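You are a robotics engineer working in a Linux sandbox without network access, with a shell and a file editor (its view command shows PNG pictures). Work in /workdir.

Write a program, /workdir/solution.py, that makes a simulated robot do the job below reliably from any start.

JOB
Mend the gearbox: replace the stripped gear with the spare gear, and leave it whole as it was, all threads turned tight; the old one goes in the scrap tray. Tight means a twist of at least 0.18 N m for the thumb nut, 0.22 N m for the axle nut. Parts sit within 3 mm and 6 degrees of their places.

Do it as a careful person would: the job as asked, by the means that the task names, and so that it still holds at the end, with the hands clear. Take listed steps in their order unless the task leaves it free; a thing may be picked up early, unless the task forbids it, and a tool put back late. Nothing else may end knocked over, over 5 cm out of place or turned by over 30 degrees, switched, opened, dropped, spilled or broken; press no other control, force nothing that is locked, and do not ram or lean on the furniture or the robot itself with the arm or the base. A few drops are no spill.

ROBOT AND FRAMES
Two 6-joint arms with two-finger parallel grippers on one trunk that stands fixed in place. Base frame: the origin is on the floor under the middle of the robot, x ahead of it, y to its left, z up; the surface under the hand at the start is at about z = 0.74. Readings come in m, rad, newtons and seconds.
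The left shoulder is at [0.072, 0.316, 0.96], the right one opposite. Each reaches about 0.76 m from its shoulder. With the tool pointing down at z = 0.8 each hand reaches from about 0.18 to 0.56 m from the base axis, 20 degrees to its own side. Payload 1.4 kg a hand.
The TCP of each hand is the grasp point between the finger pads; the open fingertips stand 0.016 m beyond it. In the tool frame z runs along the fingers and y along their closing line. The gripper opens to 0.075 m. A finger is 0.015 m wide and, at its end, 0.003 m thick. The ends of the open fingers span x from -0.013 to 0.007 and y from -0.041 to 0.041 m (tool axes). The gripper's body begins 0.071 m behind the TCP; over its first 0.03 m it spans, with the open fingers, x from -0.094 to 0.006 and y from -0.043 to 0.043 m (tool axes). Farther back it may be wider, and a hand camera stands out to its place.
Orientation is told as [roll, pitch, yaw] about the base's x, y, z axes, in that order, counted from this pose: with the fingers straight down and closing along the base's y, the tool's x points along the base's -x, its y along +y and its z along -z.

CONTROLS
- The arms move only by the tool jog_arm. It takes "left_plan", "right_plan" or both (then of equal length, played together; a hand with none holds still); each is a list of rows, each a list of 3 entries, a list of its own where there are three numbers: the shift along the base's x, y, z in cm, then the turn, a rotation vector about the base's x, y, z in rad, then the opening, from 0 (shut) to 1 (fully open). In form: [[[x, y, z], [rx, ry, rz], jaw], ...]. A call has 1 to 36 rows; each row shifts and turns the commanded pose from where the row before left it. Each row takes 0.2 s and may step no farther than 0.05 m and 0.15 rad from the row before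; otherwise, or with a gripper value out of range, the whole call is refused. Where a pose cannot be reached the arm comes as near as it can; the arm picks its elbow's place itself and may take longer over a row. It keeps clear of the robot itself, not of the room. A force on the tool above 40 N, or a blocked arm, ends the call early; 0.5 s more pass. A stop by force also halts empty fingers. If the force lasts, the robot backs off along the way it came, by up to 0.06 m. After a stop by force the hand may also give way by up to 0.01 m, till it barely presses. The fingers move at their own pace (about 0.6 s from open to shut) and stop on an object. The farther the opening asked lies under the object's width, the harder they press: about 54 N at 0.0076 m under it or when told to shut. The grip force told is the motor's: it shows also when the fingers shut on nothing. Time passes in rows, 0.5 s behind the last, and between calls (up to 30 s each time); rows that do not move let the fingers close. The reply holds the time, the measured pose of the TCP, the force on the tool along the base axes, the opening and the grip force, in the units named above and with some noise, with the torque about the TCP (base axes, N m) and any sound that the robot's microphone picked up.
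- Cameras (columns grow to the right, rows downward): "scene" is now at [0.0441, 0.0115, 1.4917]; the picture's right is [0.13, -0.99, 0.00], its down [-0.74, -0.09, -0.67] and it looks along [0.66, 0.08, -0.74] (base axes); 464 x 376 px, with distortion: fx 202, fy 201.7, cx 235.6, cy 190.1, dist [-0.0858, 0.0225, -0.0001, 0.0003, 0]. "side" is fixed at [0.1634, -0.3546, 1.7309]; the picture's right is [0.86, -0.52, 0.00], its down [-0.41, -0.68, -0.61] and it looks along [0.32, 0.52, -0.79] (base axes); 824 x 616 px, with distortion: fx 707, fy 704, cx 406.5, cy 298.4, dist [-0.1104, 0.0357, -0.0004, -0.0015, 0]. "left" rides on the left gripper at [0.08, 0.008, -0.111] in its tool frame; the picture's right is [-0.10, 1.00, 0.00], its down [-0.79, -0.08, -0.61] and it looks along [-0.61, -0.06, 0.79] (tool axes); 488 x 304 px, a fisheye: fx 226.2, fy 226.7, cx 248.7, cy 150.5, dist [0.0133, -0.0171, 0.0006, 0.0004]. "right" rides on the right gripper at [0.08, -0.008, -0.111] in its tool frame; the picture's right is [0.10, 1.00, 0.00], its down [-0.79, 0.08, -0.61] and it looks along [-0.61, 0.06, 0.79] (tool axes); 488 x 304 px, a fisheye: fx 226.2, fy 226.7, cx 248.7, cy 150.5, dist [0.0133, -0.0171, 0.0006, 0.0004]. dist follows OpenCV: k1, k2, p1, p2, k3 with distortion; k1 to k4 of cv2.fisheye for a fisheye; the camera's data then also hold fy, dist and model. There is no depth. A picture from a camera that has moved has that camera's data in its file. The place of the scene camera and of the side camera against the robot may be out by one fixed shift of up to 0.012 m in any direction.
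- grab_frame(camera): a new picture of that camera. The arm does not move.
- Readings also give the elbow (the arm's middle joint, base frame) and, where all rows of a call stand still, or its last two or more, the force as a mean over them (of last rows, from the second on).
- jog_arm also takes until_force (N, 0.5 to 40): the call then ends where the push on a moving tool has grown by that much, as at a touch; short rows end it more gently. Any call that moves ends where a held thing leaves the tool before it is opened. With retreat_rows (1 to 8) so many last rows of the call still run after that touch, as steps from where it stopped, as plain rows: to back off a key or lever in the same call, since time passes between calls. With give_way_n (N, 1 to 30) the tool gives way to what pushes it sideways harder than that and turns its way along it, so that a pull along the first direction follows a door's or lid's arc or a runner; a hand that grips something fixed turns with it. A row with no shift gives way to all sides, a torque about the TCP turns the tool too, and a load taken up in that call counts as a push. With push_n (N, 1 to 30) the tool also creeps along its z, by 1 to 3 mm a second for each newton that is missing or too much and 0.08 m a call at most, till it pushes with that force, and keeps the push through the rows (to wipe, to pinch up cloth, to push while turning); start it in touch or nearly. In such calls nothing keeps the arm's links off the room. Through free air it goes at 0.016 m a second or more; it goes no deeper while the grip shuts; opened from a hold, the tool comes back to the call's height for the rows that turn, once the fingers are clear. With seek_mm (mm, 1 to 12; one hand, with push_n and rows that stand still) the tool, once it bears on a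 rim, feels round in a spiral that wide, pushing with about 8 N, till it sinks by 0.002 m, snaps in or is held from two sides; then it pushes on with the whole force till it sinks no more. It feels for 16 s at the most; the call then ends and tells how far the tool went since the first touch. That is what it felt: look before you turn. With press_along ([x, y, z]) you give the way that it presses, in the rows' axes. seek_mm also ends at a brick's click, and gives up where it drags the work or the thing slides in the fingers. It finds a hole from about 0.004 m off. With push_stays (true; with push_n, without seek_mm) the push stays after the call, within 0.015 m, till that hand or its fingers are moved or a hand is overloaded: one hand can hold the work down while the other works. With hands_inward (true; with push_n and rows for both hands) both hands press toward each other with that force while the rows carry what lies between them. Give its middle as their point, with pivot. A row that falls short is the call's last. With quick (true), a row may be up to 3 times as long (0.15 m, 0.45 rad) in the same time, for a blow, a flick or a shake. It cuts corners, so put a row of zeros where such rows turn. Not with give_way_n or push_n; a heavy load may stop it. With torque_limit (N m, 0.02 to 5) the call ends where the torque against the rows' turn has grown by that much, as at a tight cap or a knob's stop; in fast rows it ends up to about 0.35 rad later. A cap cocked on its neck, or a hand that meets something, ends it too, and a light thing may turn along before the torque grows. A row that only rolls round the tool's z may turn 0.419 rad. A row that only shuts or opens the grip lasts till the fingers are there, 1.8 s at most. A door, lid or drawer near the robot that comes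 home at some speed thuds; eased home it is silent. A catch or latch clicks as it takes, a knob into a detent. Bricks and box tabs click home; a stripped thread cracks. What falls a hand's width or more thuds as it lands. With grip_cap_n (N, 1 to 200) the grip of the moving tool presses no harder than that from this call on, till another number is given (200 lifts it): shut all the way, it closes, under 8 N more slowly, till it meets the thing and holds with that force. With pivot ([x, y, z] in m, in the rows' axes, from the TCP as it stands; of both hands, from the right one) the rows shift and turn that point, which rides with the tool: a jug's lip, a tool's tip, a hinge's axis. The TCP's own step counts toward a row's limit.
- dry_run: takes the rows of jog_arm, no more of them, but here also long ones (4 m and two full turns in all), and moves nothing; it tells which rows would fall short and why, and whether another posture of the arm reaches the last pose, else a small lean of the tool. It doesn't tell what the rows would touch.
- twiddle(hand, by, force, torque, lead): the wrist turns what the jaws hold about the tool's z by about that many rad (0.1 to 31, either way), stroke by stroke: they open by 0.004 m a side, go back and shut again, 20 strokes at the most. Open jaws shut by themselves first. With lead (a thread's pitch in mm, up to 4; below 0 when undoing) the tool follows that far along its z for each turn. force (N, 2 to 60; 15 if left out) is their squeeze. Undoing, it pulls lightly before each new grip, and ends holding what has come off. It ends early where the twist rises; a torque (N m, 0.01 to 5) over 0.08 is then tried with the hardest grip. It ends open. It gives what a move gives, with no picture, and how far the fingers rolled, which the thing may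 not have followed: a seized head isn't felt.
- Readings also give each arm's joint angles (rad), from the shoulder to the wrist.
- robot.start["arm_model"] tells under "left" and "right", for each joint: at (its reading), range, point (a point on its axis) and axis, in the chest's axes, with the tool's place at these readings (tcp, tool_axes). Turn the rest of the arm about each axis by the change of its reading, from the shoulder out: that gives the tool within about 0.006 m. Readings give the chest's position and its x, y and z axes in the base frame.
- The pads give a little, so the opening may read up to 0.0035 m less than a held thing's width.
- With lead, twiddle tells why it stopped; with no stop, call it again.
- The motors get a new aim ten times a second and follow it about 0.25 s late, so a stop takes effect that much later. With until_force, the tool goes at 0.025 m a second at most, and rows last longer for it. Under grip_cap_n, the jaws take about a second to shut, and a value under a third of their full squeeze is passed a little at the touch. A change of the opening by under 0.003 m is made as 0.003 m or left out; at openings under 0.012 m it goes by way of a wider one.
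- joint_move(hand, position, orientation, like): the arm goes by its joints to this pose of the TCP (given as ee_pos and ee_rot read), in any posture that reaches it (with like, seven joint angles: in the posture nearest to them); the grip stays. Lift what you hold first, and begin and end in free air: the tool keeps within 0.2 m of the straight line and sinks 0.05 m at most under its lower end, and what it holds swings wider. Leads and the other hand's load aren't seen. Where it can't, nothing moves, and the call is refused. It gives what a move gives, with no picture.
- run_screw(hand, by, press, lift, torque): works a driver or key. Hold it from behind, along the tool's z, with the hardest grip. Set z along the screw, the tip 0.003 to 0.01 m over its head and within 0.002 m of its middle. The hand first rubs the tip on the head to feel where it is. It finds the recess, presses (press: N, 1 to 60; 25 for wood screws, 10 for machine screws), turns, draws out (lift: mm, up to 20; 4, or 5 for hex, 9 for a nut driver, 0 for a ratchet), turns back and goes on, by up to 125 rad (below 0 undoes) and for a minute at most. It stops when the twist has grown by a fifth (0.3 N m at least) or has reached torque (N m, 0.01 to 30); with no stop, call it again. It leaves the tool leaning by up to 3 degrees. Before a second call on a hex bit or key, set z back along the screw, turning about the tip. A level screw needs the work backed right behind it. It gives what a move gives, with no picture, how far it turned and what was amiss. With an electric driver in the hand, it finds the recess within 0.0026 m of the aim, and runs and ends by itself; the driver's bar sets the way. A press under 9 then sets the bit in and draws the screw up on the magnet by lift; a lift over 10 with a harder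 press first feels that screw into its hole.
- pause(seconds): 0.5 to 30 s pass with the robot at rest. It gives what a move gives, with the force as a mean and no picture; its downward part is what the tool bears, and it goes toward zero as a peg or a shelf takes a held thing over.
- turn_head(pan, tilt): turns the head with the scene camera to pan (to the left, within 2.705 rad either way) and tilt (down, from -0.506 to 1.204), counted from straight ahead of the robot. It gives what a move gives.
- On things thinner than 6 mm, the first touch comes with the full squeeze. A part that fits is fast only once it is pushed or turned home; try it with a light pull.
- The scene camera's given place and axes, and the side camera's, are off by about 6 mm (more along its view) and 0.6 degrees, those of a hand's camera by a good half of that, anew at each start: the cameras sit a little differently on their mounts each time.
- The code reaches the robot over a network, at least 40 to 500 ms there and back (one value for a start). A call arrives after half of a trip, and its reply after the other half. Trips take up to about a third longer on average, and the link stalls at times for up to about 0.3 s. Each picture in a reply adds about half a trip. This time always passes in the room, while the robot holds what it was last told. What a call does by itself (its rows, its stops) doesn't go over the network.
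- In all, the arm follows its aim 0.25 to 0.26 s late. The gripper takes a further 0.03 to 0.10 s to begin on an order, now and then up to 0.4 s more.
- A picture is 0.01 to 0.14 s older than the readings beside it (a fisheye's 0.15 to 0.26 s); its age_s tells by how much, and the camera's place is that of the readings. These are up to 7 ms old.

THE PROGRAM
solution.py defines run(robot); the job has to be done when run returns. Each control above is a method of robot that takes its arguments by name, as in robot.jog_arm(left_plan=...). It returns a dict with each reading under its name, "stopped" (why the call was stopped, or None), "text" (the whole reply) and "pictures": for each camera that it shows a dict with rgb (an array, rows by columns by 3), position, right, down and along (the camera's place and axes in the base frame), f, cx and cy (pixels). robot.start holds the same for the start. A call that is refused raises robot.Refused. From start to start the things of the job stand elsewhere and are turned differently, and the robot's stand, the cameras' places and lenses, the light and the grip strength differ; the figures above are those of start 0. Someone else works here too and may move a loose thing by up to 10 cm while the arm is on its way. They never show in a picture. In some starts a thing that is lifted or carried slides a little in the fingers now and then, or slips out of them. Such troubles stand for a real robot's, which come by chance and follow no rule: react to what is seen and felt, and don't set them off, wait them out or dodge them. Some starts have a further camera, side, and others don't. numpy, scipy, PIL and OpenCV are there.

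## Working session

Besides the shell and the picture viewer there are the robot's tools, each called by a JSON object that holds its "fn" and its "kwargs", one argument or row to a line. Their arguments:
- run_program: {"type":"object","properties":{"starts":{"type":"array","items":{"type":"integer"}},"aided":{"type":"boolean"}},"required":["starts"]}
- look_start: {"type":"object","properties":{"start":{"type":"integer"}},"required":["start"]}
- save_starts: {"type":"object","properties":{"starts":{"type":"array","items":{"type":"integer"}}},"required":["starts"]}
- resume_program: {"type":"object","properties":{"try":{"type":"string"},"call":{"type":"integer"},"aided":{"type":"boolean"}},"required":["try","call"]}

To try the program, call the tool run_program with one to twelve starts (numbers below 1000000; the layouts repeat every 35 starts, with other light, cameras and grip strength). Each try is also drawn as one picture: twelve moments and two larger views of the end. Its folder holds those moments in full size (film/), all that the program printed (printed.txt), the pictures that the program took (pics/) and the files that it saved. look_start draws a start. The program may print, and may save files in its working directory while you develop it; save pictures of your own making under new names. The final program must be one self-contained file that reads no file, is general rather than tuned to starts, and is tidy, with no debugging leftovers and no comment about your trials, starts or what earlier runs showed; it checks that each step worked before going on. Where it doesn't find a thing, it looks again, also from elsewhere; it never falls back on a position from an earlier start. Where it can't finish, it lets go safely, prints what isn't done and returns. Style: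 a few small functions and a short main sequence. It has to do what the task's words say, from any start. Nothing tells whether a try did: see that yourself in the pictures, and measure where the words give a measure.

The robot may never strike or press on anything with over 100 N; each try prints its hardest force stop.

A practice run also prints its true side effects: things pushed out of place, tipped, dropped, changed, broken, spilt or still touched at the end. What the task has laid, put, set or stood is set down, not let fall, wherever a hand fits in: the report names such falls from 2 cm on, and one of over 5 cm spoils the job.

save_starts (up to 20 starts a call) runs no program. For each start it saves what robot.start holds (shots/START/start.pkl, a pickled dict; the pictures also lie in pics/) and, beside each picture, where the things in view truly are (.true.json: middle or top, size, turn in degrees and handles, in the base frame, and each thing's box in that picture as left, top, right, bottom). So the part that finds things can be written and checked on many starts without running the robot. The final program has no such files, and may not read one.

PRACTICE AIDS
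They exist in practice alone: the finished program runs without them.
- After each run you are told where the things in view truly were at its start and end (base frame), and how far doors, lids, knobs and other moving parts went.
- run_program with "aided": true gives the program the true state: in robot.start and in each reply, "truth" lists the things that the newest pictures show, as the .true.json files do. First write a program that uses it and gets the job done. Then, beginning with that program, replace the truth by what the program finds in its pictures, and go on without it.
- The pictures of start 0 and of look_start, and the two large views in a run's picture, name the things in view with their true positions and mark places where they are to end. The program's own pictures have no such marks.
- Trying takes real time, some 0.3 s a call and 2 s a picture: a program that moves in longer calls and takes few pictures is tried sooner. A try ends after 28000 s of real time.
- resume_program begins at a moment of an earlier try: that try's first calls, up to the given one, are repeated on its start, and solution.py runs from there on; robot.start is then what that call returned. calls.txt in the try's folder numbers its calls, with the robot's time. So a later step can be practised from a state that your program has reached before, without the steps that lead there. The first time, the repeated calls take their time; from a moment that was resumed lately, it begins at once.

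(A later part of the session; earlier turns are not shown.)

```bash
cd /workdir; sed -n 1,280p src/job.py
```

```text
from bench import *


# ---------------------------------------------------------------- finding the things

class Lost(Failed):
    """A loose part is not to be found, or can't be gripped where it lies."""


def on_table(T):
    return upright([*T[:2, 3], TABLE_Z], yaw_of(T))


def wake(bench, arm):
    """Raise the open hand and learn how its camera sits."""
    arm.resync()
    bench.move(arm, raised(arm.tool, 0.97 - arm.tool[2, 3]))
    for y, yaw in ((0.2, -0.9), (0.12, -1.4), (0.3, -0.3)):
        bench.move(arm, hand_pose([0.28, y * arm.sign, 0.97], yaw * arm.sign))
        if arm.calibrate() > SEEN:
            return
    raise Failed(f'the {arm.side} camera does not show the fingers')


def gearbox_poses(bench, view):
    """Where the gearbox may stand: under something like its axle nut, turned so that its bridge lies on red."""
    nut, bridge = bench.parts['axle nut'], bench.parts['bridge']
    level = np.array([0, 0, nut.seat[2, 3]])
    end = apply(bridge.seat, np.array([[x, y, 0.01] for x in (-0.015, 0.015) for y in np.linspace(-0.09, -0.03, 7)]))
    for _, T in likely_poses(view, nut, np.array([0.5, view.T[1, 3], TABLE_Z]) + level, 0.25, [], ANY):
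        poses = [upright(T[:3, 3] - level, yaw) for yaw in np.radians(np.arange(0, 360, 3))]
        red = [view.likeness[view.pixels(view.project(apply(G, end)))][:, RED].mean() for G in poses]
        yield poses[np.argmax(ndimage.gaussian_filter1d(red, 2, mode='wrap'))]


def find_gearbox(bench):
    arm, whole = bench.left, [part for part in bench.parts.values() if part.name not in ('spare gear', 'tray')]
    for y in (0.26, 0.1, 0.34):
        bench.travel(arm, hand_pose([0.41, y, 0.99], 0, 0.35))
        view = arm.view()
        for T in list(gearbox_poses(bench, view)):
            bench.mounted, arm.error = whole, np.zeros(6)
            for part in whole:
                part.T = T @ part.seat
            bench.fit(view, arm, None, ADRIFT, WIDE)
            if (bench.gearbox_found() or 0) > SEEN:
                return
        bench.mounted, arm.error = [], np.zeros(6)
        for part in whole:
            part.T = None
    raise Failed('the gearbox was not found')


def square_up(bench):
    """Look at the gearbox from several places, and set its pose so that the hand's way between them agrees."""
    arm, seen, read = bench.left, [], []
    for offset in ([-0.04, -0.05, 0.2], [-0.04, 0.05, 0.2], [-0.04, -0.05, 0.2], [-0.04, -0.16, 0.2]):
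        bench.travel(arm, hand_pose(bench.frame.T[:3, 3] + offset, 0, 0.15))
        view = arm.view()
        bench.fit(view, arm, None, ADRIFT, WIDE)
        for part in (bench.parts['wheel'], bench.parts['axle nut']):
            examine(view, part, [part.T], bench.standing(part), ON_SEAT)
        bench.fit(view, arm)
        if (bench.gearbox_found() or 0) > SEEN:
            seen.append(apply(inv(bench.frame.T), arm.tool[:3, 3])[:2] @ [1, 1j])
            read.append(arm.reading[:2, 3] @ [1, 1j])
        if len(seen) > 1:
            yaw = np.angle(np.vdot(np.array(seen) - np.mean(seen), np.array(read) - np.mean(read)))
            origin = np.mean(read) - np.mean(seen) * np.exp(1j * yaw)
            change = upright([origin.real, origin.imag, TABLE_Z], yaw) @ inv(bench.frame.T)
            arm.correct(change @ arm.tool)
            for part in bench.mounted:
                part.T = change @ part.T
    if len(seen) < 3:
        raise Failed('the gearbox could not be measured')


def views_of_table(bench):
    """Pictures of the table from the head and, from more and more places, from the left hand."""
    yield bench.overview()
    if not bench.held:
        bench.left.opening = OPEN
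        for x, y, yaw in ((-0.02, 0, 0), (0.03, -0.08, 1.5), (-0.12, -0.15, -0.5), (-0.18, -0.1, 0), (-0.15, 0.05, 0.8),
                          (0.03, 0.08, -1.5), (-0.17, 0.08, -1.6)):
            bench.travel(bench.left, hand_pose(bench.frame.T[:3, 3] + [x, y, 0.22], yaw, 0.15))
            yield bench.look(bench.left)
            yield bench.overview()
    for pan in (0.4, -0.4, 0.0):
        bench.robot.turn_head(pan=pan, tilt=1.0)
        yield bench.overview()


def upright_poses(bench, part):
    """Poses in which a loose thing may stand on the table: the last one known, then what ever more pictures suggest."""
    if part.T is not None and not part.upset:
        yield part.T
    part.T = None
    for view in views_of_table(bench):
        for score, T in likely_poses(view, part, np.array([0.5, 0.18, TABLE_Z]), 0.52, bench.standing()):
            if score > 0.35:
                part.upset = False
                yield T
                part.T = None


def vantages(bench, part, p):
    """Arms and poses from which a part at p can be seen closely."""
    heights = height_map(bench.standing(), 0.012)
    for arm, lean, off in product(bench.arms, (0.15, -0.3, 0.6, 0.85), (0.7, -0.7, 1.5, -1.5, 0)):
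        tool = hand_pose(p, arm.chain.bearing(p) + off, lean) @ pose([0, 0, -0.045 - part.height / 2])
        tool = raised(tool, lift_needed(heights, tool, OPEN) + 0.012)
        if bench.has_room(arm, tool, OPEN, heights, BARELY):
            yield arm, tool


def inspect(bench, part, p):
    """Look closely at a place from two sides; whether the part lies there, and if so note how."""
    part.T, views = None, []
    for arm, tool in list(islice(vantages(bench, part, p), 2)):
        arm.opening = OPEN
        bench.travel(arm, tool)
        views.append(bench.look(arm))
    T = find_lie(views, part, p, bench.standing())
    if T is not None and part.reversible and T[2, 2] < 0:
        T = T @ pose([0, 0, part.height], rotation([0, np.pi, 0]))
    part.upset = T is None or T[2, 2] < 0.97 or T[2, 3] > TABLE_Z + 0.006
    part.T = T if part.upset else on_table(T)
    return T is not None


def stray_poses(bench, part):
    """Poses of a part that may lie in any way: where it was last known, then where most pictures have its colour."""
    if part.T is not None and inspect(bench, part, apply(part.T, part.middle)):
        yield part.T
    part.T = None
    votes = [(p, 1 if view.fisheye else 0.2) for view in views_of_table(bench)
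             for p in stray_places(view, part, bench.standing()) if 0.17 < p[0] < 0.72]
    for _ in range(8):
        if votes:
            best = max(votes, key=lambda vote: sum(weight for p, weight in votes if norm(p - vote[0]) < 0.03))[0]
            votes = [vote for vote in votes if norm(vote[0] - best) > 0.04]
            if inspect(bench, part, best):
                yield part.T


def sight(bench, arm, part, reach=NEAR):
    """Whether a picture from where the hand is shows the loose thing, where it was thought to be or near there.

    If its edges show well nowhere, faint ones will do where its colour bears them out."""
    view, guess, others = bench.look(arm), part.T, bench.standing(part)
    error, slack = arm.error, TRACKED if arm is bench.left else ADRIFT
    near_by = [] if part.upset else likely_poses(view, part, guess[:3, 3], 0.12, others)
    guesses = [guess] + [T if part.is_long else upright(T[:3, 3], yaw_of(guess)) for _, T in near_by]
    for allowance, part.T in product((0, 0.14), guesses):
        arm.error = error
        bench.fit(view, arm, part, slack, reach)
        find_turn(view, part, others)
        arm.error = error
        bench.fit(view, arm, part, slack, reach)
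        if part.shown > 15 and part.found > SEEN - allowance * (part.upset or colour_gain(view, part, others) > 0.75):
            return True
    arm.error, part.T = error, guess
    return False


# ---------------------------------------------------------------- taking from the table

Grasp = namedtuple('Grasp', 'arm tool width opening as_wished')
LEANS = np.radians([-34, 47])  # as far as the hand can lean near the table


def grasp_yaw(bench, arm, lean, part, T, heights, margins):
    """The handiest yaw, if any, for gripping a part that stands at T in the way it has to be held on its seat."""
    bearing, period = arm.chain.bearing(T[:3, 3]), part.period or 0.25
    first = wrapped(yaw_of(T) + bench.hand_yaw(part) - yaw_of(bench.seat(part)) - bearing, period)
    for off in sorted(first + period * np.arange(-8, 9), key=abs):
        tool = grasp_pose(part, T[:3, 3], bearing + off, lean)
        if abs(off) < 2 and bench.has_room(arm, tool, part.opening, heights, margins):
            return bearing + off


def ways_round(bench, part):
    """Cost, arm, tool pose and width of the grips on a part that lies in any way; the cheap ones can set it upright."""
    axis = part.T[:3, 1 if part.is_long else 2]
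    yaws, leans = np.arctan2(axis[1], axis[0]) + np.arange(24) * np.pi / 12, np.r_[np.linspace(*LEANS, 10), 0.9]
    waists, stations = enumerate(part.waists), (0, -0.025, 0.025, -0.055, 0.055) if part.is_long else (0,)
    for (rank, (z, width, angle)), y, arm, yaw, lean in product(waists, stations, bench.arms, yaws, leans):
        tool = hand_pose(apply(part.T, np.array([0, y, z])), yaw, lean) @ pose(-PAD)
        off = abs(wrapped(yaw - arm.chain.bearing(tool[:3, 3])))
        askew = np.arcsin(min(1, abs(tool[:3, 1] @ axis)))
        if off < 2 and abs(askew - angle) < 0.3:
            upright_at = lean_of(inv(part.T) @ tool)
            tilt_left = abs(upright_at - np.clip(upright_at, *LEANS)) + 2 * askew
            awkward = 0.2 * abs(lean) + 0.1 * abs(upright_at) + 0.05 * off + 0.2 * rank + 0.3 * (arm is bench.right)
            yield tilt_left + awkward + 6 * abs(y), arm, tool, width


def makeshift(bench, part):
    """The best grasp that a part allows as it lies, or None."""
    heights = {margins: np.maximum(height_map(bench.standing(part), margins.gap), height_map([part], 0.004))
               for margins in (ROOMY, EASY, BARELY)}
    choices = sorted(product(ways_round(bench, part), heights), key=lambda choice: choice[0][0] - 2 * choice[1].elbow)
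    for (_, arm, tool, width), margins in choices:
        opening, waist = min(width + 0.018, OPEN), apply(tool, PAD)
        tool = raised(tool, lift_needed(heights[margins], tool, opening))
        if (apply(tool, hand_points(opening))[:, 2].min() < waist[2] - 0.002
                and bench.has_room(arm, tool, opening, heights[margins], margins)):
            return Grasp(arm, tool, width, opening, False)


def choose_grasp(bench, part, arm, lean):
    """The grasp with this arm and lean if the part can be had so, else a makeshift."""
    heights = height_map(bench.standing(part), EASY.gap)
    yaw = None if part.upset else grasp_yaw(bench, arm, lean, part, part.T, heights, EASY)
    if yaw is None:
        return makeshift(bench, part)
    return Grasp(arm, grasp_pose(part, part.T[:3, 3], yaw, lean), part.width, part.opening, True)


def hover_over(bench, part, arm, lean):
    """Stand a hand over a loose part and see it there; the grasp for it, or None."""
    for _ in range(3):
        grasp, guess = choose_grasp(bench, part, arm, lean), part.T
        if grasp is None:
            return None
        grasp.arm.opening, top = grasp.opening, apply(guess, part.hull)[:, 2].max()
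        bench.travel(grasp.arm, raised(grasp.tool, max(0.035, top + 0.028 - grasp.tool[2, 3])))
        if not sight(bench, grasp.arm, part):
            return None
        shift, turn = np.split(difference(part.T, guess), 2)
        if norm(shift) < 0.006 and (part.upset or norm(turn) < 0.15):
            follow = pose(shift) if part.upset else part.T @ inv(guess)
            return grasp._replace(tool=follow @ grasp.tool)


def locate(bench, part, arm, lean):
    """Find a loose part and stand a hand over it; return how that hand is to take it."""
    bench.loosen(part)
    seen = None
    for search in (stray_poses, upright_poses) if part.upset else (upright_poses, stray_poses):
        for part.T in search(bench, part) if seen is None else ():
            grasp = hover_over(bench, part, arm, lean)
            if grasp:
                return grasp
            seen = part.T if search is stray_poses else None
    part.T, part.upset = seen, True
    raise Lost(f'the {part.name} is nowhere to be had')


def come_to(bench, arm, goal):
    bench.move(arm, goal, speed=0.006)
    bench.trim(arm, goal, 0.0015)
    if arm.tool[2, 3] > goal[2, 3] + 0.006:
        bench.barred.append(goal)
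        bench.move(arm, raised(arm.tool, 0.02), speed=0.01)
        raise Failed('something is in the way of the fingers')


def take(bench, arm, part, width):
    opening = arm.opening
    arm.grip(0, grip_cap_n=200)
    if abs(arm.width - width) > 0.006:
        bench.barred.append(arm.tool)
        arm.grip(opening)
        raise Failed(f'the fingers missed the {part.name}')
    bench.hold(arm, part)


def fetch(bench, part, arm, lean):
    """Take a loose part with this arm and lean, first setting it upright or elsewhere if it can't be had so."""
    for _ in range(6):
        grasp = locate(bench, part, arm, lean)
        part.upset = True
        come_to(bench, grasp.arm, grasp.tool)
        take(bench, grasp.arm, part, grasp.width)
        bench.move(grasp.arm, raised(grasp.arm.tool, 0.025), speed=0.01)
        if grasp.as_wished:
            return
        bench.check_hold(grasp.arm)
        park(bench, arm, lean)
```

```bash
cd /workdir; sed -n 280,560p src/job.py
```

```text
        park(bench, arm, lean)
    raise Failed(f'the {part.name} could not be gripped as needed')


# ---------------------------------------------------------------- setting down

def stance(part, in_hand):
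    """The pose in which a hand at yaw 0 leaves its part at the table's origin, as upright as the hand can lean."""
    T = hand_pose(np.zeros(3), 0, np.clip(lean_of(inv(in_hand)), *LEANS)) @ in_hand
    T[:3, 3] -= [*apply(T, part.middle)[:2], apply(T, part.points)[:, 2].min() - TABLE_Z]
    return raised(T, max(0, lift_needed(height_map([], 0), T @ inv(in_hand), part.opening) - 0.003))


def is_upright(T):
    return T[2, 2] > 0.985


def spots_near(near, handing_over):
    """Places on the table, the nearest first; the strip that both arms reach is kept for a hand-over."""
    end, start = (0.09, 0.04) if handing_over else (0.62, 0.16)
    spots = [np.array([x, y, 0]) for x in np.arange(0.28, 0.55, 0.02) for y in np.arange(-0.16, end, 0.02)]
    outlying = lambda p: max(0, start - p[1]) + max(0, abs(p[0] - 0.4) - 0.08)
    return sorted(spots, key=lambda p: norm((p - near)[:2]) + 2 * outlying(p))


def free_spot(bench, part, in_hand, arm, near, next_arm, next_lean):
    """A pose on the table in which a part can be left by this arm, and taken again with the next arm and lean."""
    stood, spots = stance(part, in_hand), spots_near(near, bench.right in (arm, next_arm))
    others = bench.standing(part) + bench.taken
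    future = others + list(bench.reserved.values())
    for things, gap, margins in ((future, 0.028, ROOMY), (future, 0.014, ROOMY), (others, 0.014, EASY)):
        wide, close = height_map(things, gap), height_map(things, margins.gap)
        has_room = lambda tool: bench.has_room(arm, tool, part.opening, close, margins)
        for p, off in product(spots, (0, 0.5, -0.5, 1, -1, 1.5, -1.5)):
            T = upright(p, arm.chain.bearing(p) + off) @ stood
            X, tool = apply(T, part.hull), T @ inv(in_hand)
            if (X[:, 0].min() > 0.245 and X[:, 1].max() < bench.frame.T[1, 3] + 0.25
                    and wide[cells(X)].max() < TABLE_Z + 0.001 and has_room(tool)):
                leaning_back = hand_pose(tool[:3, 3] + [0, 0, 0.01], yaw_of(tool), LEANS[int(lean_of(tool) < 0)])
                if (has_room(leaning_back) if not is_upright(T)
                        else grasp_yaw(bench, next_arm, next_lean, part, on_table(T), close, margins) is not None):
                    return T
    raise Failed(f'there is no free spot for the {part.name}')


def reserve_spot(bench, part):
    seat = bench.seat(part)
    in_hand = inv(grasp_pose(part, seat[:3, 3], bench.hand_yaw(part), part.lean)) @ seat
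    spot = free_spot(bench, part, in_hand, bench.left, seat[:3, 3] + [0, 0.15, 0], bench.left, part.lean)
    bench.reserved[part] = part.stand_in(spot)


def set_down(bench, T):
    """From just above, lower the held part to the pose T and leave it there; False if something is in the way."""
    arm, part = bench.holder, bench.held
    for depth in (0.004, 0.009, 0.014):
        goal = raised(T, -depth) @ inv(bench.in_hand)
        bench.move(arm, goal, speed=0.006)
        if arm.tool[2, 3] > goal[2, 3] + 0.002:
            break
    stands = arm.tool @ bench.in_hand
    if stands[2, 3] > T[2, 3] + 0.008:
        bench.move(arm, raised(arm.tool, 0.03), speed=0.01)
        return False
    part.upset = not is_upright(T)
    part.T = stands if part.upset else on_table(stands)
    bench.let_go(arm)
    return True


def park(bench, next_arm, next_lean):
    """Leave the held part on a spot that is seen to be bare, for that arm to take again with that lean."""
    arm, part = bench.holder, bench.held
    near = bench.reserved.pop(part, part).T[:3, 3]
    for attempt in range(4):
        T = free_spot(bench, part, bench.in_hand, arm, near, next_arm, next_lean)
        bench.travel(arm, raised(T, 0.04) @ inv(bench.in_hand))
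        view = bench.check_hold(arm)
        if (attempt == 3 or is_bare(view, apply(T, part.hull), bench.standing() + [part])) and set_down(bench, T):
            bench.parked += [part] * (not part.upset)
            return bench.rest(arm) if arm is not next_arm else None
        bench.taken.append(part.stand_in(T))
    raise Failed(f'something is in the way of the {part.name}')


# ---------------------------------------------------------------- off and on the gearbox

# where to aim, try after try: in steps along and across the hand, and in shares of a part's span of turns
SHIFTS = 2 * [(0, 0), (1, 0), (0, 0), (-1, 0), (2, 0), (0, 1), (0, -1),
              (1, 1), (1, -1), (-2, 0), (3, 0), (-1, 1), (-1, -1)]
TURNS = (0, 0, 0, 0.1, -0.1, 0.25, -0.25, 0, 0.4, -0.4, 0.5)


def plan_hold(bench, part):
    """Choose the hand's lean at a part's seat and, for a nut, the widest span of yaws through which it can turn so.

    At the least of a nut's leans the wrist stands right over it, and the arm's long links keep still."""
    top = bench.seat(part)[:3, 3] + [0, 0, part.run]
    sweep = yaw_of(bench.frame.T) + np.radians(np.arange(part.sweep[0], part.sweep[1] + 1, 5))
    yaws, leans = (sweep, [10, 15, 20, 25]) if part.pitch else (np.array([bench.hand_yaw(part)]), [0, 10, 20])
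    for margins, lean in product((EASY, BARELY), np.radians(leans)):
        spans, count = ndimage.label([bench.left.shortfall(grasp_pose(part, top, yaw, lean), margins) < 0.005
                                      for yaw in yaws])
        span = max((yaws[spans == k + 1] for k in range(count)), key=len, default=[])
        if len(span) > len(yaws) / 2:
            part.lean, part.span = lean, (span[0], span[-1])
            return
    raise Failed(f'the {part.name} is out of reach')


def overlook(bench):
    """Put the open left hand where its camera shows the whole gearbox."""
    bench.left.opening = OPEN
    bench.travel(bench.left, hand_pose(bench.frame.T[:3, 3] + [-0.04, -0.04, 0.2], 0, 0.15))


def height_on_pin(bench, part):
    """How far above its seat a part is on its pin, as the left hand sees it from where it is; None if it isn't on."""
    bench.loosen(part)
    known, seat = part.T, bench.seat(part)
    part.T = seat = seat if known is None or part.is_long else upright(seat[:3, 3], yaw_of(known))
    guesses = [raised(seat, height) for height in np.arange(0, part.clear - part.seat[2, 3], 0.005)]
    if examine(bench.look(bench.left), part, guesses, bench.standing(part), ON_PIN):
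        return (part.T - seat)[2, 3]
    part.T = known


def is_on_pin(bench, part):
    if part in bench.parked or any(np.array_equal(p.seat, part.seat) for p in bench.mounted):
        return part in bench.mounted
    if part.T is not None and norm((part.T - bench.seat(part))[:2, 3]) > 0.1:
        return False
    overlook(bench)
    return height_on_pin(bench, part) is not None


def is_seated(bench, part):
    height = height_on_pin(bench, part)
    return height is not None and height < 0.0025


def approach(bench, part, yaw):
    """Bring the open left hand round a part that is on its pin."""
    arm = bench.left
    arm.opening, goal = part.opening, grasp_pose(part, part.T[:3, 3], yaw, part.lean)
    bench.travel(arm, raised(goal, 0.025))
    bench.look(arm)
    come_to(bench, arm, goal)


def lift_off(bench):
    """Draw the held part up till it is clear of what it sat on."""
    arm, part = bench.left, bench.held
    top = TABLE_Z + part.clear + 0.006
    goal = raised(arm.tool, max(0.002, top - apply(arm.tool, arm.point)[2]))
    for extra in (0, 0.008, 0.016):
        bench.move(arm, raised(goal, extra), speed=0.008)
        if apply(arm.tool, arm.point)[2] > top - 0.004:
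            return
    raise Failed(f'the {part.name} does not come off')


def seat_for_held(bench, hand_yaw, turn):
    """The held part's pose on its seat: in mesh but for turn, and such that the hand comes nearest to this yaw."""
    part, seat = bench.held, bench.seat(bench.held)
    if part.mesh:
        driver, bearing = bench.parts[part.mesh[0]], bench.left.chain.bearing(seat[:3, 3])
        turn += part.mesh[1] * wrapped(yaw_of(driver.T) - yaw_of(bench.seat(driver)), driver.period)
        hand_yaw = bearing + np.clip(wrapped(hand_yaw - bearing), -1.47, 1.47)
    rest = wrapped(hand_yaw - turn - yaw_of(seat @ inv(bench.in_hand)))
    return seat @ upright(yaw=turn + rest - (wrapped(rest, part.period) if part.period and not part.pitch else 0))


def pecks(bench, hand_yaw):
    """Lower the held part down its pin as far as it goes, and yield its height; then lift, look and aim anew."""
    arm, part, seat = bench.left, bench.held, seat_for_held(bench, hand_yaw, 0)
    height = lambda: (arm.tool @ bench.in_hand - seat)[2, 3]
    aim = lambda h: raised(seat, h) @ inv(bench.in_hand)
    level, taught = part.clear - part.seat[2, 3] + 0.004, bench.taught.get(part)
    bench.travel(arm, aim(level + 0.012))
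    bench.check_hold(arm, taught)
    turns = cycle(TURNS)
    for x, y in SHIFTS:
        turn = part.key_span * next(turns) if level < part.key_height + 0.008 else 0
        seat = pose(rotation([0, 0, hand_yaw]) @ [0.0009 * x, 0.0009 * y, 0]) @ seat_for_held(bench, hand_yaw, turn)
        bench.move(arm, aim(level), speed=0.005)
        bench.check_hold(arm, taught)
        bench.trim(arm, aim(height()), 0.0006)
        target = height()
        while part.run + 0.001 < height() < target + 0.004:
            target = max(height() - 0.014, part.run - 0.004)
            bench.move(arm, aim(target), speed=0.004)
        yield height()
        level = level if part.pitch else height() + 0.004
        bench.move(arm, aim(level + 0.004), speed=0.005)
    raise Failed(f'the {part.name} does not go on')


def slide_on(bench, part):
    """Put the held part down on its seat."""
    next(height for height in pecks(bench, bench.hand_yaw(part)) if height < 0.004)
    part.T = bench.left.tool @ bench.in_hand
    bench.let_go(bench.left)


# ---------------------------------------------------------------- nuts

TIGHT = 0.44  # N m as read, with the wrist's friction


def arc(T, centre, angle):
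    """The poses, row by row, in which a hand at T turns about an upright axis."""
    return [twist(np.r_[0, 0, 0, 0, 0, a], centre) @ T for a in np.linspace(0, angle, int(abs(angle) / 0.115) + 2)[1:]]


def stroke(bench, part, angle, press=0.0, **options):
    """Shut on a nut and turn it, with the command lower by press; whether the turn ran to its end."""
    arm = bench.left
    arm.opening = 0
    arm.queue([arm.aim] * 2)
    ran_free = arm.follow(arm.joints(arc(raised(arm.tool, -press), part.T[:3, 3], angle)), grip_cap_n=200, **options)
    bench.check_grip(arm)
    if arm.width < part.width - 0.008:
        raise Failed(f'the {part.name} is not on its stud')
    return ran_free


def comes_away(arm):
    """Pull lightly on the gripped nut; whether it is off its thread."""
    start = arm.tool
    for pull in (0.016, 0.024, 0.032):
        arm.go(raised(start, pull), speed=0.012)
        if arm.tool[2, 3] > start[2, 3] + 0.009:
            return True
        if arm.force[2] < -6:
            return False
    arm.go(start, speed=0.012)
    return False


def swing_back(bench, part, yaw, bias):
    """Open and go round the nut to this yaw, aiming off by bias; return how to aim off next time."""
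    arm, centre = bench.left, part.T[:3, 3]
    goal, bearing = grasp_pose(part, centre, yaw, part.lean), arm.chain.bearing(centre)
    angle = wrapped(yaw - bearing) - wrapped(yaw_of(arm.tool) - bearing)
    arm.resync()
    arm.opening = part.opening
    arm.queue([arm.aim] * 2)
    poses = arc(grasp_pose(part, centre, yaw - angle, part.lean), centre, angle)
    if not arm.follow(arm.joints([pose(bias * (i + 1) / len(poses)) @ T for i, T in enumerate(poses)])):
        raise Failed(f'the hand was stopped at the {part.name}: {arm.stopped}')
    bench.look(arm)
    miss = (goal - arm.tool)[:3, 3]
    bench.trim(arm, goal, 0.002, 0.003)
    return np.clip(bias + 0.7 * miss, -0.008, 0.008)


def unscrew(bench, part):
    """Undo a nut stroke by stroke, with a light pull after the last ones, and end holding it."""
    arm, bias, (first, last) = bench.left, np.zeros(3), part.span
    approach(bench, part, first)
    bench.loosen(part)
    top, step = bench.seat(part)[2, 3] + part.run, part.pitch * (last - first) / (2 * np.pi)
    for _ in range(int(1.6 * part.run / step)):
        in_hand = inv(arm.tool) @ part.T
        part.T = raised(part.T, min(step, top - part.T[2, 3]))
        if stroke(bench, part, last - first) and part.T[2, 3] > top - 0.001 and comes_away(arm):
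            part.T = arm.tool @ in_hand
            return bench.hold(arm, part)
        bias = swing_back(bench, part, first, bias)
    raise Failed(f'the {part.name} does not come off its thread')


def start_thread(bench, part):
    """Set the held nut on its stud and turn it till it stands a light pull; return how far it still has to go."""
    last, first = part.span
    angle = min(first - last, 2.4)
    for _ in pecks(bench, first):
        part.T = raised(bench.seat(part), part.run)
        stroke(bench, part, -angle, 0.002, torque_limit=0.5)
        if not comes_away(bench.left):
```

```bash
cd /workdir; sed -n 560,810p src/job.py
```

```text
        if not comes_away(bench.left):
            bench.release()
            return part.run - part.pitch * angle / (2 * np.pi)


def tighten(arm, part, room):
    """Grip a nut and turn it on in small steps, through room at most; whether its twist grew to TIGHT."""
    arm.grip(0, grip_cap_n=200)
    start, torques = arm.reading, [0.0]
    for angle in np.arange(0.07, min(room, 0.9), 0.05):
        arm.play([twist(np.r_[0, 0, 0, 0, 0, -angle], part.T[:3, 3]) @ start] * 2)
        torques.append(arm.torque[2])
        if min(torques[-2:]) > TIGHT:
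            return True
        if arm.stopped or angle > 0.2 and max(torques) < 0.2:
            break
    return False


def screw_on(bench, part):
    """Start the held nut on its thread, run it down and turn it tight."""
    arm, (last, first) = bench.left, part.span
    to_go, limit, span = start_thread(bench, part), 0.25, first - last
    bias = swing_back(bench, part, first, np.zeros(3))
    while to_go > -part.run / 2:
        start = arm.tool
        ran_free = stroke(bench, part, -span, 0.002, torque_limit=limit if to_go < 0.002 else 0.5)
        turned = span / 2 - wrapped(yaw_of(arm.tool) - yaw_of(start) + span / 2)
        to_go -= part.pitch * max(turned, 0.3) / (2 * np.pi)
        part.T = raised(bench.seat(part), max(to_go, 0))
        bias = swing_back(bench, part, first, bias)
        if not ran_free:
            if tighten(arm, part, span):
                return bench.let_go(arm)
            limit = min(limit + 0.05, 0.45)
            swing_back(bench, part, first, np.zeros(3))
    raise Failed(f'the {part.name} does not get tight')


# ---------------------------------------------------------------- the steps of the job

ORDER = ['spare gear', 'output gear', 'bridge', 'far thumb nut', 'near thumb nut', 'wheel', 'spacer', 'axle nut']
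TRAY_FLOOR = 0.004


def survey(bench):
    """Wake both arms, find the gearbox, the spare gear and the tray, and plan the holds and the parking."""
    parts = bench.parts
    for arm in (bench.right, bench.left):
        wake(bench, arm)
    find_gearbox(bench)
    square_up(bench)
    parts['output gear'].T = upright(parts['output gear'].T[:3, 3], yaw_of(parts['wheel'].T))
    bench.travel(bench.left, hand_pose([0.26, bench.frame.T[1, 3] + 0.1, 0.97], 0))
    for name in ('tray', 'spare gear'):
        parts[name].T = next(upright_poses(bench, parts[name]), None)
    for name in ORDER + ['stripped gear']:
        plan_hold(bench, parts[name])
    for name in ('wheel', 'bridge', 'output gear'):
        reserve_spot(bench, parts[name])


def take_off(bench, part):
    """Take a part off the gearbox and end holding it."""
    if part.pitch:
        unscrew(bench, part)
    else:
        approach(bench, part, bench.hand_yaw(part))
        bench.taught[part] = bench.left.error
        take(bench, bench.left, part, part.width)
    lift_off(bench)


def get(bench, part):
    """Have a part in the left hand, from wherever it is."""
    if is_on_pin(bench, part):
        take_off(bench, part)
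    else:
        fetch(bench, part, bench.left, part.lean)


def put_aside(bench, part):
    """Park a part; one that is off the gearbox but can't be had is left for later."""
    try:
        get(bench, part)
        park(bench, bench.left, part.lean)
    except Lost as trouble:
        print(f'For now, {trouble}.')


def way_into_tray(bench, part, tray):
    """Arm, yaw and lean with which a part can be stood in the tray, and where: short of its middle if that is far."""
    heights = height_map(bench.standing(part, tray), EASY.gap)
    aims = [(ROOMY, 0), (ROOMY, 0.01), (EASY, 0.012), (BARELY, 0.015)]
    holds = [(arm, lean) for leans in ((0, 30, 42), (52,)) for arm in bench.arms for lean in np.radians(leans)]
    as_held = [(bench.holder, lean_of(inv(bench.in_hand)))] if bench.held else []
    for (margins, short), (arm, lean) in [*product(aims[:-1], as_held), *product(aims, holds)]:
        offset = rotation([0, 0, arm.chain.bearing(tray.T[:3, 3])]) @ [-short, 0, TRAY_FLOOR]
        yaw = grasp_yaw(bench, arm, lean, part, pose(offset) @ tray.T, heights, margins)
        if yaw is not None:
            return arm, yaw, lean, offset
    raise Failed('the scrap tray is out of reach')


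def put_in_tray(bench, part):
    """Stand a part in the tray, with a new grip if need be; False if the tray is not where it was thought."""
    tray = bench.parts['tray']
    for _ in range(5):
        guess, (arm, yaw, lean, offset) = tray.T, way_into_tray(bench, part, tray)
        if bench.holder is not arm or abs(lean_of(inv(bench.in_hand)) - lean) > 0.2:
            if bench.held:
                park(bench, arm, lean)
            fetch(bench, part, arm, lean)
            continue
        in_tray = lambda: upright(tray.T[:3, 3] + offset, yaw - yaw_of(inv(bench.in_hand)))
        bench.travel(arm, raised(in_tray(), 0.045) @ inv(bench.in_hand))
        bench.check_hold(arm)
        if not sight(bench, arm, tray, WIDE):
            return False
        if norm((tray.T - guess)[:2, 3]) < 0.012 and set_down(bench, in_tray()):
            return True
    return False


def is_in_tray(bench, part):
    """Whether the head's camera, with the hands out of its way, shows the part in the tray."""
    tray = bench.parts['tray']
    withdraw(bench)
    places = stray_places(bench.overview(), part, bench.standing(part))
    return tray.T is not None and any(norm(p[:2] - tray.T[:2, 3]) < 0.055 for p in places)


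def scrap(bench, part):
    """Get the stripped gear into the tray, from wherever it is."""
    tray = bench.parts['tray']
    if is_on_pin(bench, part):
        take_off(bench, part)
    elif is_in_tray(bench, part):
        return
    for tray.T in upright_poses(bench, tray):
        if put_in_tray(bench, part):
            break
    if not is_in_tray(bench, part):
        raise Failed(f'the {part.name} is not in the tray')


def note_turn(bench, part):
    overlook(bench)
    if not examine(bench.look(bench.left), part, [part.T], bench.standing(part), ON_SEAT):
        raise Failed(f'the teeth of the {part.name} do not show')


def put_on(bench, part):
    """Fetch a part, put it on its seat, a nut turned tight, and see that it sits there."""
    get(bench, part)
    (screw_on if part.pitch else slide_on)(bench, part)
    if not is_seated(bench, part):
        overlook(bench)
        if not is_seated(bench, part):
            raise Failed(f'the {part.name} is not on its seat')
    part.T = upright(bench.seat(part)[:3, 3], yaw_of(bench.seat(part) if part.is_long else part.T))
    bench.mounted.append(part)


def free_hands(bench):
    """Park what is held, to be looked at closely when it is next needed, and open a hand that is shut."""
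    for arm in bench.arms:
        arm.resync()
        if arm is bench.holder:
            part = bench.held
            if norm((apply(arm.tool, arm.point) - bench.seat(part)[:3, 3])[:2]) < 0.01:
                lift_off(bench)
            park(bench, arm, part.lean)
            part.upset = True
        if arm.opening == 0:
            arm.grip(np.clip(arm.width + 0.015, 0.04, OPEN))


def withdraw(bench):
    """Take both hands away from the work, empty."""
    free_hands(bench)
    for arm in sorted(bench.arms, key=lambda arm: -arm.tool[2, 3]):
        bench.rest(arm)


def give_up_hold(bench):
    """Lower the held part till it bears on something, and let it go there."""
    arm = bench.holder
    arm.go(raised(arm.tool, TABLE_Z - apply(arm.tool, arm.point)[2]), speed=0.005, until_force=10)
    bench.let_go(arm)


def insist(bench, step, *parts):
    """Do a step, beginning it anew a few times if something goes wrong; whether it got done."""
    for attempt in range(6):
        try:
            if attempt:
                free_hands(bench)
            step(bench, *parts)
            return True
        except (Failed, bench.robot.Refused) as trouble:
            print(f'Trouble: {trouble}.')
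    return False


# ---------------------------------------------------------------- the job

def take_apart(bench, parts):
    """Take these parts off, the last first, and gather any that got away; whether they are all off."""
    for part in reversed(parts):
        if part not in bench.parked and not insist(bench, put_aside, part):
            return False
        for stray in (bench.parts[name] for name in ORDER[1:]):
            if stray not in bench.mounted + bench.parked + [part]:
                insist(bench, put_aside, stray)
    return True


def build_up(bench, parts):
    return all(part in bench.mounted or insist(bench, put_on, part) for part in parts)


def mend(bench):
    """Replace the gear; whether the old one is in the tray."""
    parts, old = [bench.parts[name] for name in ORDER], bench.parts['stripped gear']
    if not (insist(bench, survey) and take_apart(bench, parts[1:])):
        return False
    scrapped = insist(bench, scrap, old)
    if old not in bench.mounted and insist(bench, note_turn, bench.parts['pinion']):
        if not build_up(bench, parts) and bench.parts['wheel'] in bench.mounted and take_apart(bench, parts[-3:]):
            build_up(bench, parts)
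    return scrapped or insist(bench, scrap, old)


def finish(bench, scrapped):
    """Leave the hands empty and clear, and tell what is not done."""
    if not insist(bench, withdraw) and bench.held and insist(bench, give_up_hold):
        insist(bench, withdraw)
    for name in ORDER:
        if bench.parts[name] not in bench.mounted:
            print(f'Not done: the {name} is not in its place.')
    if not scrapped:
        print('Not done: the stripped gear is not in the scrap tray.')


def run(robot):
    bench = Bench(robot)
    finish(bench, mend(bench))
```

```bash
cd /workdir; cat src/bench.py; cat tmp/sect.sh; ls runs | tail -30
```

```text
from arm import *


# ---------------------------------------------------------------- the bench: what stands where, and getting about

# how far a pose may be out, in shift and turn
ON_SEAT = np.array([0, 0, 0, 0, 0, 0.1])
ON_TABLE = np.array([0.005, 0.005, 0, 0, 0, 0.1])
PARKED = np.array([0.0007, 0.0007, 0, 0, 0, 0.02])
ON_PIN = np.array([0.0007, 0.0007, 0.003, 0.02, 0.02, 0.03])
IN_HAND = np.array([0.0015, 0.002, 0, 0.03, 0.03, 0.05])
TAUGHT = np.array([0.0015, 0.0015, 0.001, 0.006, 0.006, 0.006])
TRACKED, ADRIFT = np.repeat([0.003, 0.015], 3), np.repeat([0.01, 0.06], 3)
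NEAR, WIDE = (8, 3, 2), (22, 10, 4, 2)
PAD = np.array([0, 0, 0.008])
CELL, MAP_CORNER, MAP_SIZE = 0.002, np.array([0.0, -0.7]), np.array([500, 750])
EMPTY = 0.004


def grasp_pose(part, p, yaw, lean=0.0):
    return hand_pose(p + [0, 0, part.grip_z - PAD[2] + 0.007 * lean ** 2], yaw, lean) @ pose(-PAD)


def cells(X):
    return tuple(np.clip(np.round((X[:, :2] - MAP_CORNER) / CELL).astype(int), 0, MAP_SIZE - 1).T)


def height_map(parts, margin):
    """How high things reach within margin of each cell of the table."""
    heights = np.full(MAP_SIZE, TABLE_Z, np.float32)
    for part in parts:
        X = apply(part.T, part.points).astype(np.float32)
        np.maximum.at(heights, cells(X), X[:, 2])
    return cv2.dilate(heights, cv2.getStructuringElement(cv2.MORPH_ELLIPSE, (2 * round(margin / CELL) + 1,) * 2))


def lift_needed(heights, tool, opening):
    """How much higher a hand has to be to clear everything: its fingertips barely, its body well."""
    points = hand_points(opening)
    X = apply(tool, points)
    return max(0, (heights[cells(X)] + np.clip(0.004 - 0.15 * points[:, 2], 0, 0.014) - X[:, 2]).max())


class Bench:
    """What is known of the things on the table, and the arms' ways of looking and moving among them.

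    The hands steer by the mounted and the parked parts. reserved holds stand-ins for parts that are yet to be parked,
    taken those for spots that proved not to be free, and barred the poses that a hand could not get to."""

    def __init__(self, robot):
        self.robot, self.parts = robot, make_parts()
        self.left, self.right = self.arms = Arm(robot, 'left'), Arm(robot, 'right')
        self.frame, self.mounted, self.parked = self.parts['frame'], [], []
        self.held = self.holder = self.in_hand = None
        self.taught, self.reserved, self.taken, self.barred = {}, {}, [], []

    def standing(self, *without):
        return [part for part in self.parts.values() if part.T is not None and part not in (self.held, *without)]

    def loosen(self, part):
        """Steer by this part no longer."""
        self.mounted, self.parked = ([p for p in parts if p is not part] for parts in (self.mounted, self.parked))

    def seat(self, part):
        return self.frame.T @ part.seat

    def hand_yaw(self, part):
        """The left hand's yaw for gripping the part on its seat."""
        bearing = self.left.chain.bearing(self.seat(part)[:3, 3])
        return bearing + np.clip(wrapped(yaw_of(self.frame.T) + part.hand_yaw - bearing), -1.85, 1.75)

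    def has_room(self, arm, tool, opening, heights, margins):
        """Whether a hand can get to this pose: clear of things, the robot, and the table's far side and left end."""
        x, y, z = apply(tool, hand_points(opening)).T
        axle, gap = self.frame.T[:3, 3], margins.gap
        inside = (x - gap > np.where(z < 0.815, 0.175, 0.105)) & (x + gap < max(axle[0] + 0.106, tool[0, 3] + 0.062))
        return (np.all(inside & (y + gap < axle[1] + 0.28)) and lift_needed(heights, tool, opening) < 0.004
                and all(norm((T - tool)[:2, 3]) > 0.025 or norm(difference(T, tool)[3:]) > 0.35 for T in self.barred)
                and arm.shortfall(tool, margins) < 0.01 and arm.shortfall(raised(tool, 0.04), BARELY) < 0.03
                and not (x.min() < 0.22 and arm.meets_robot(pose([-0.009 - gap, 0, -0.015]) @ tool)))

    def fit(self, view, arm, part=None, slack=TRACKED, reach=NEAR):
        """Correct the arm's pose, and that of one loose part, from a picture of that arm's."""
        fitted = self.mounted + self.parked + [part] * bool(part)
        for p in fitted:
            p.slack = ON_TABLE if p is part else PARKED * (p in self.parked)
        if self.held:
            self.held.T = arm.tool @ self.in_hand
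        view.T = arm.tool @ arm.mount
        align(view, fitted, self.standing(*fitted), arm.tool[:3, 3], slack, reach, self.held)
        arm.correct(view.T @ inv(arm.mount))

    def gearbox_found(self):
        shown = sum(part.shown for part in self.mounted)
        return sum(part.found * part.shown for part in self.mounted) / shown if shown > 60 else None

    def belief(self, arm):
        return arm.error, {part: part.T for part in self.standing()}

    def believe(self, arm, belief):
        arm.error, poses = belief
        for part, T in poses.items():
            part.T = T

    def look(self, arm, taught=None):
        """Take a picture and fit what is known to it, ever more widely if the gearbox is not where it was thought.

        taught is the arm's error at an earlier visit to this place, where it had a better view."""
        arm.error, usual = (arm.error, TRACKED) if taught is None else (taught, TAUGHT)
        view, before = arm.view(), self.belief(arm)
        best, to_beat = before, SEEN
        for attempt, (slack, reach) in enumerate(((usual, NEAR), (ADRIFT, WIDE), (ADRIFT, NEAR))):
            if attempt == 2:
                arm.correct(swivelled(view, self.standing()) @ inv(arm.mount))
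            self.fit(view, arm, None, slack, reach)
            found = self.gearbox_found() or float(attempt == 0)
            if found > to_beat:
                best, to_beat = self.belief(arm), found + 0.08
            self.believe(arm, best if to_beat > 0.6 or attempt == 2 else before)
            view.T = arm.tool @ arm.mount
            if to_beat > 0.6:
                break
        return view

    def overview(self):
        return View(self.robot.grab_frame(camera='scene')['pictures']['scene'])

    def check_hold(self, arm, taught=None):
        """See how the held part sits in the fingers, in which it may have turned or slid; return the picture."""
        part, view = self.held, self.look(arm, taught)
        others = [p.stand_in(inv(arm.tool) @ p.T) for p in self.standing()]
        guesses = [raised(self.in_hand, 0.0025 * k) for k in (0, 1, 2, 3, 4, 5, 6, -1, -2)]
        view.T = arm.mount
        examine(view, part, guesses, others, IN_HAND)
        self.in_hand = part.T if part.found > 0.3 else self.in_hand
        view.T, part.T, arm.point = arm.tool @ arm.mount, arm.tool @ self.in_hand, self.in_hand[:3, 3]
        return view

    def check_grip(self, arm):
        if arm is self.holder and arm.width < EMPTY:
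            part, T = self.release(), arm.tool @ self.in_hand
            below = height_map(self.standing(part), 0.004)[cells(T[None, :3, 3])][0]
            part.T, part.upset = upright([*T[:2, 3], below], yaw_of(T)), True
            raise Failed(f'the {part.name} left the fingers')

    def move(self, arm, *poses, **options):
        """Go through poses in free air; fail if something is in the way or the held part is gone."""
        stopped = None if arm.go(*poses, **options) else arm.stopped
        if stopped:
            arm.resync()
        self.check_grip(arm)
        if stopped:
            self.barred.append(poses[-1])
            raise Failed(f'the {arm.side} arm was stopped: {stopped}')

    def travel(self, arm, goal):
        """Go to a pose, with the other arm at rest."""
        self.rest(self.right if arm is self.left else self.left)
        self.carry(arm, goal)

    def carry(self, arm, goal):
        """Go to a pose over all that is in the way, or may have been put there, and no higher than that needs."""
        way, points = arm.way(goal), hand_points(max(arm.width, arm.opening))
        if arm is self.holder:
            points = np.vstack([points, apply(self.in_hand, self.held.hull)])
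        unknown = 0 if len(way) < 5 else 0.025 if arm is self.holder else 0.065
        heights = np.maximum(height_map(self.standing(), 0.012), TABLE_Z + unknown)
        start, end = way[[0, -1], 2]
        X = [apply(hand_pose(w[:3], *w[3:]), points) for w in way]
        need = np.maximum(way[:, 2] + 0.02 + [(heights[cells(x)] - x[:, 2]).max() for x in X], min(start, end))
        need[0], need[-1] = max(need[0], start), max(need[-1], end)
        need = ndimage.maximum_filter1d(need, 7)
        way[:, 2] = np.minimum(np.maximum.accumulate(need), np.maximum.accumulate(need[::-1])[::-1])
        across = [hand_pose(w[:3], *w[3:]) for w in way]
        if way[0, 2] > start + 0.004:
            self.move(arm, across[0], speed=0.015)
        self.move(arm, *across)
        if way[-1, 2] > end + 0.004:
            self.move(arm, goal, speed=0.012)
        arm.resync()
        self.check_grip(arm)

    def rest(self, arm):
        goal = hand_pose([0.3, 0.316 * arm.sign, 0.95], 0)
        if norm((goal - arm.tool)[:3, 3]) > 0.03:
            self.carry(arm, goal)

    def trim(self, arm, goal, tolerance, in_height=0.002):
        """Nudge the working point level with the table till it is over where goal has it."""
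        for _ in range(2):
            off = apply(goal, arm.point) - apply(arm.tool, arm.point)
            if abs(off[2]) > in_height or norm(off[:2]) > 0.004:
                self.move(arm, goal, speed=0.006)
            elif norm(off[:2]) > tolerance:
                arm.nudge(off)

    def hold(self, arm, part):
        """Note that the shut fingers have the part, which they have centred."""
        self.loosen(part)
        self.held, self.holder, self.in_hand = part, arm, inv(arm.tool) @ part.T
        self.in_hand[1, 3] -= apply(self.in_hand, np.array([0, 0, part.waists[0][0]]))[1]
        arm.point, arm.load = self.in_hand[:3, 3], part.weight

    def release(self):
        """Note that the hand bears its part no longer, and return that part."""
        part, arm = self.held, self.holder
        self.held, self.holder, arm.point, arm.load = None, None, np.zeros(3), 0.0
        return part

    def let_go(self, arm):
        """Open the fingers with no strain left in the arm, and draw them up."""
        arm.resync()
        arm.grip(min(arm.width + 0.018, OPEN))
        if self.held:
            self.release()
        self.move(arm, raised(arm.tool, 0.028), speed=0.01)
#!/bin/bash
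# sect.sh run 'step part' [grep pattern] [width]
awk "/>> $2/,/checkpoint $2/" runs/$1*/trace.txt | grep -E "${3:-.}" | sed -e 's/array(//g; s/np.float64//g; s/  */ /g; s/\[ /[/g; s/stops so far: [0-9]*//' | cut -c1-${4:-190}
037_start140
037_start141
037_start142
037_start143
038_start135
039_start135
040_start144
040_start145
040_start146
040_start147
040_start148
040_start149
040_start150
040_start151
040_start152
040_start153
040_start154
040_start155
041_start156
041_start157
041_start158
041_start159
041_start160
041_start161
041_start162
041_start163
041_start164
041_start165
041_start166
041_start167
```

```bash
cd /workdir; for s in 161 167; do echo == $s; cat runs/041_start$s/printed.txt | head -20; grep -n -E "Trouble|>>|<<" runs/041_start$s/trace.txt | cut -c1-140 | head -60; done
```

```text
== 161
Trouble: the stripped gear is not in the tray.
Trouble: the fingers missed the near thumb nut.
1:>> survey
8:>> find_gearbox
12:>> square_up
26:>> upright_poses tray
27:>> upright_poses spare gear
28:<< free_spot [440.1 520.  740. ] up [ -0.   0. 100.] yaw 91 
29:<< free_spot [320.2 461.7 739.3] up [ -0.   0. 100.] yaw 179 
30:<< free_spot [340.2 300.2 740. ] up [ -0.  -0. 100.] yaw -147 
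33:>> put_aside axle nut
62:>> lift_off
64:>> park
65:<< free_spot [339.9 219.7 740.1] up [ -0.  -0. 100.] yaw 78 
73:<< is_bare True 
77:<< set_down True 
80:>> put_aside spacer
87:>> lift_off
89:>> park
90:<< free_spot [460.4 159.9 740.1] up [  1.  -0. 100.] yaw 165 
97:<< is_bare True 
101:<< set_down True 
104:>> put_aside wheel
113:>> lift_off
115:>> park
116:<< free_spot [440.1 519.9 740.2] up [ -0.   0. 100.] yaw 91 
122:<< is_bare True 
126:<< set_down True 
129:>> put_aside near thumb nut
162:>> lift_off
164:>> park
165:<< free_spot [399.9 159.7 740. ] up [  0.   0. 100.] yaw 78 
171:<< is_bare True 
175:<< set_down True 
178:>> put_aside far thumb nut
254:>> lift_off
256:>> park
257:<< free_spot [539.8 319.8 740. ] up [ -0.   0. 100.] yaw 48 
263:<< is_bare True 
267:<< set_down True 
270:>> put_aside bridge
278:>> lift_off
280:>> park
281:<< free_spot [320.2 461.7 739.4] up [ -0.   0. 100.] yaw 179 
288:<< is_bare True 
292:<< set_down True 
295:>> put_aside output gear
304:>> lift_off
306:>> park
307:<< free_spot [320.  300.1 740.3] up [  1.   1. 100.] yaw -148 
313:<< is_bare True 
317:<< set_down True 
320:>> scrap stripped gear
327:>> lift_off
329:>> upright_poses tray
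330:>> park
331:<< free_spot [299.9 160.2 740. ] up [  0.   0. 100.] yaw -66 
337:<< is_bare True 
341:<< set_down True 
342:>> fetch stripped gear
343:>> upright_poses stripped gear
350:<< sight True 
== 167
Trouble: the stripped gear is not in the tray.
Trouble: the stripped gear is nowhere to be had.
1:>> survey
8:>> find_gearbox
12:>> square_up
26:>> upright_poses tray
27:>> upright_poses spare gear
28:<< free_spot [480.1 420.  740. ] up [  0.   0. 100.] yaw 106 
29:<< free_spot [361.2 378.7 739.3] up [  0.   0. 100.] yaw 48 
30:<< free_spot [319.9 300.3 740. ] up [  0.   0. 100.] yaw -90 
33:>> put_aside axle nut
70:>> lift_off
72:>> park
73:<< free_spot [339.8 159.8 740.1] up [ -0.  -0. 100.] yaw 40 
81:<< is_bare True 
85:<< set_down True 
88:>> put_aside spacer
95:>> lift_off
98:>> park
99:<< free_spot [420.4 140.1 740. ] up [  0.   0. 100.] yaw -172 
105:<< is_bare True 
109:<< set_down True 
112:>> put_aside wheel
121:>> lift_off
124:>> park
125:<< free_spot [480.1 420.  740.2] up [  0.  -0. 100.] yaw 106 
131:<< is_bare True 
135:<< set_down True 
138:>> put_aside near thumb nut
174:>> lift_off
176:>> park
177:<< free_spot [439.9  79.8 740. ] up [ -0.  -1. 100.] yaw 70 
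183:<< is_bare True 
187:<< set_down True 
190:>> put_aside far thumb nut
273:>> lift_off
275:>> park
276:<< free_spot [379.8 460.2 740. ] up [ -0.  -0. 100.] yaw -42 
282:<< is_bare True 
286:<< set_down True 
289:>> put_aside bridge
296:>> lift_off
299:>> park
300:<< free_spot [361.2 378.7 739.5] up [  0.   0. 100.] yaw 48 
306:<< is_bare True 
310:<< set_down True 
313:>> put_aside output gear
321:>> lift_off
324:>> park
325:<< free_spot [319.9 300.1 740.2] up [ -0.   1. 100.] yaw -90 
331:<< is_bare True 
335:<< set_down True 
338:>> scrap stripped gear
347:>> lift_off
350:>> upright_poses tray
351:>> park
352:<< free_spot [359.9  80.2 740.1] up [  0.   0. 100.] yaw -72 
358:<< is_bare True 
362:<< set_down True 
365:>> fetch stripped gear
366:>> upright_poses stripped gear
384:<< sight False cpu 5.6
```

```bash
cd /workdir; cat tmp/harness_full.py; cat tmp/slips.py | head -40
```

```text
import sys;sys.path.insert(0,'/workdir')
from dev import *
import job
def run(robot):
    b=job.Bench(Logged(robot))
    harness(b,job,lambda:job.finish(b,job.mend(b)))
import glob,re,sys
for f in sorted(glob.glob('/workdir/runs/0[234]*_start*/trace.txt')):
    L=open(f).read().split('\n')
    for i,l in enumerate(L):
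        if l.startswith('Trouble') and 'left the fingers' in l:
            step=[x for x in L[:i] if x.startswith(('>> put_on','>> put_aside','>> scrap'))][-1:]
            mv=[x for x in L[:i] if ' move ' in x][-2:]
            nxt=[x for x in L[i:] if x.startswith('<< inspect True') or x.startswith('<< height_on_pin 0')][:1]
            print(f.split('/')[-2],step and step[0][3:],'|',' -> '.join(re.sub(r' miss.*','',re.sub(r'^\d+ ','',x)).replace('  move l ','') for x in mv),'|',nxt and re.sub(r'.*array','',nxt[0])[:50])
```

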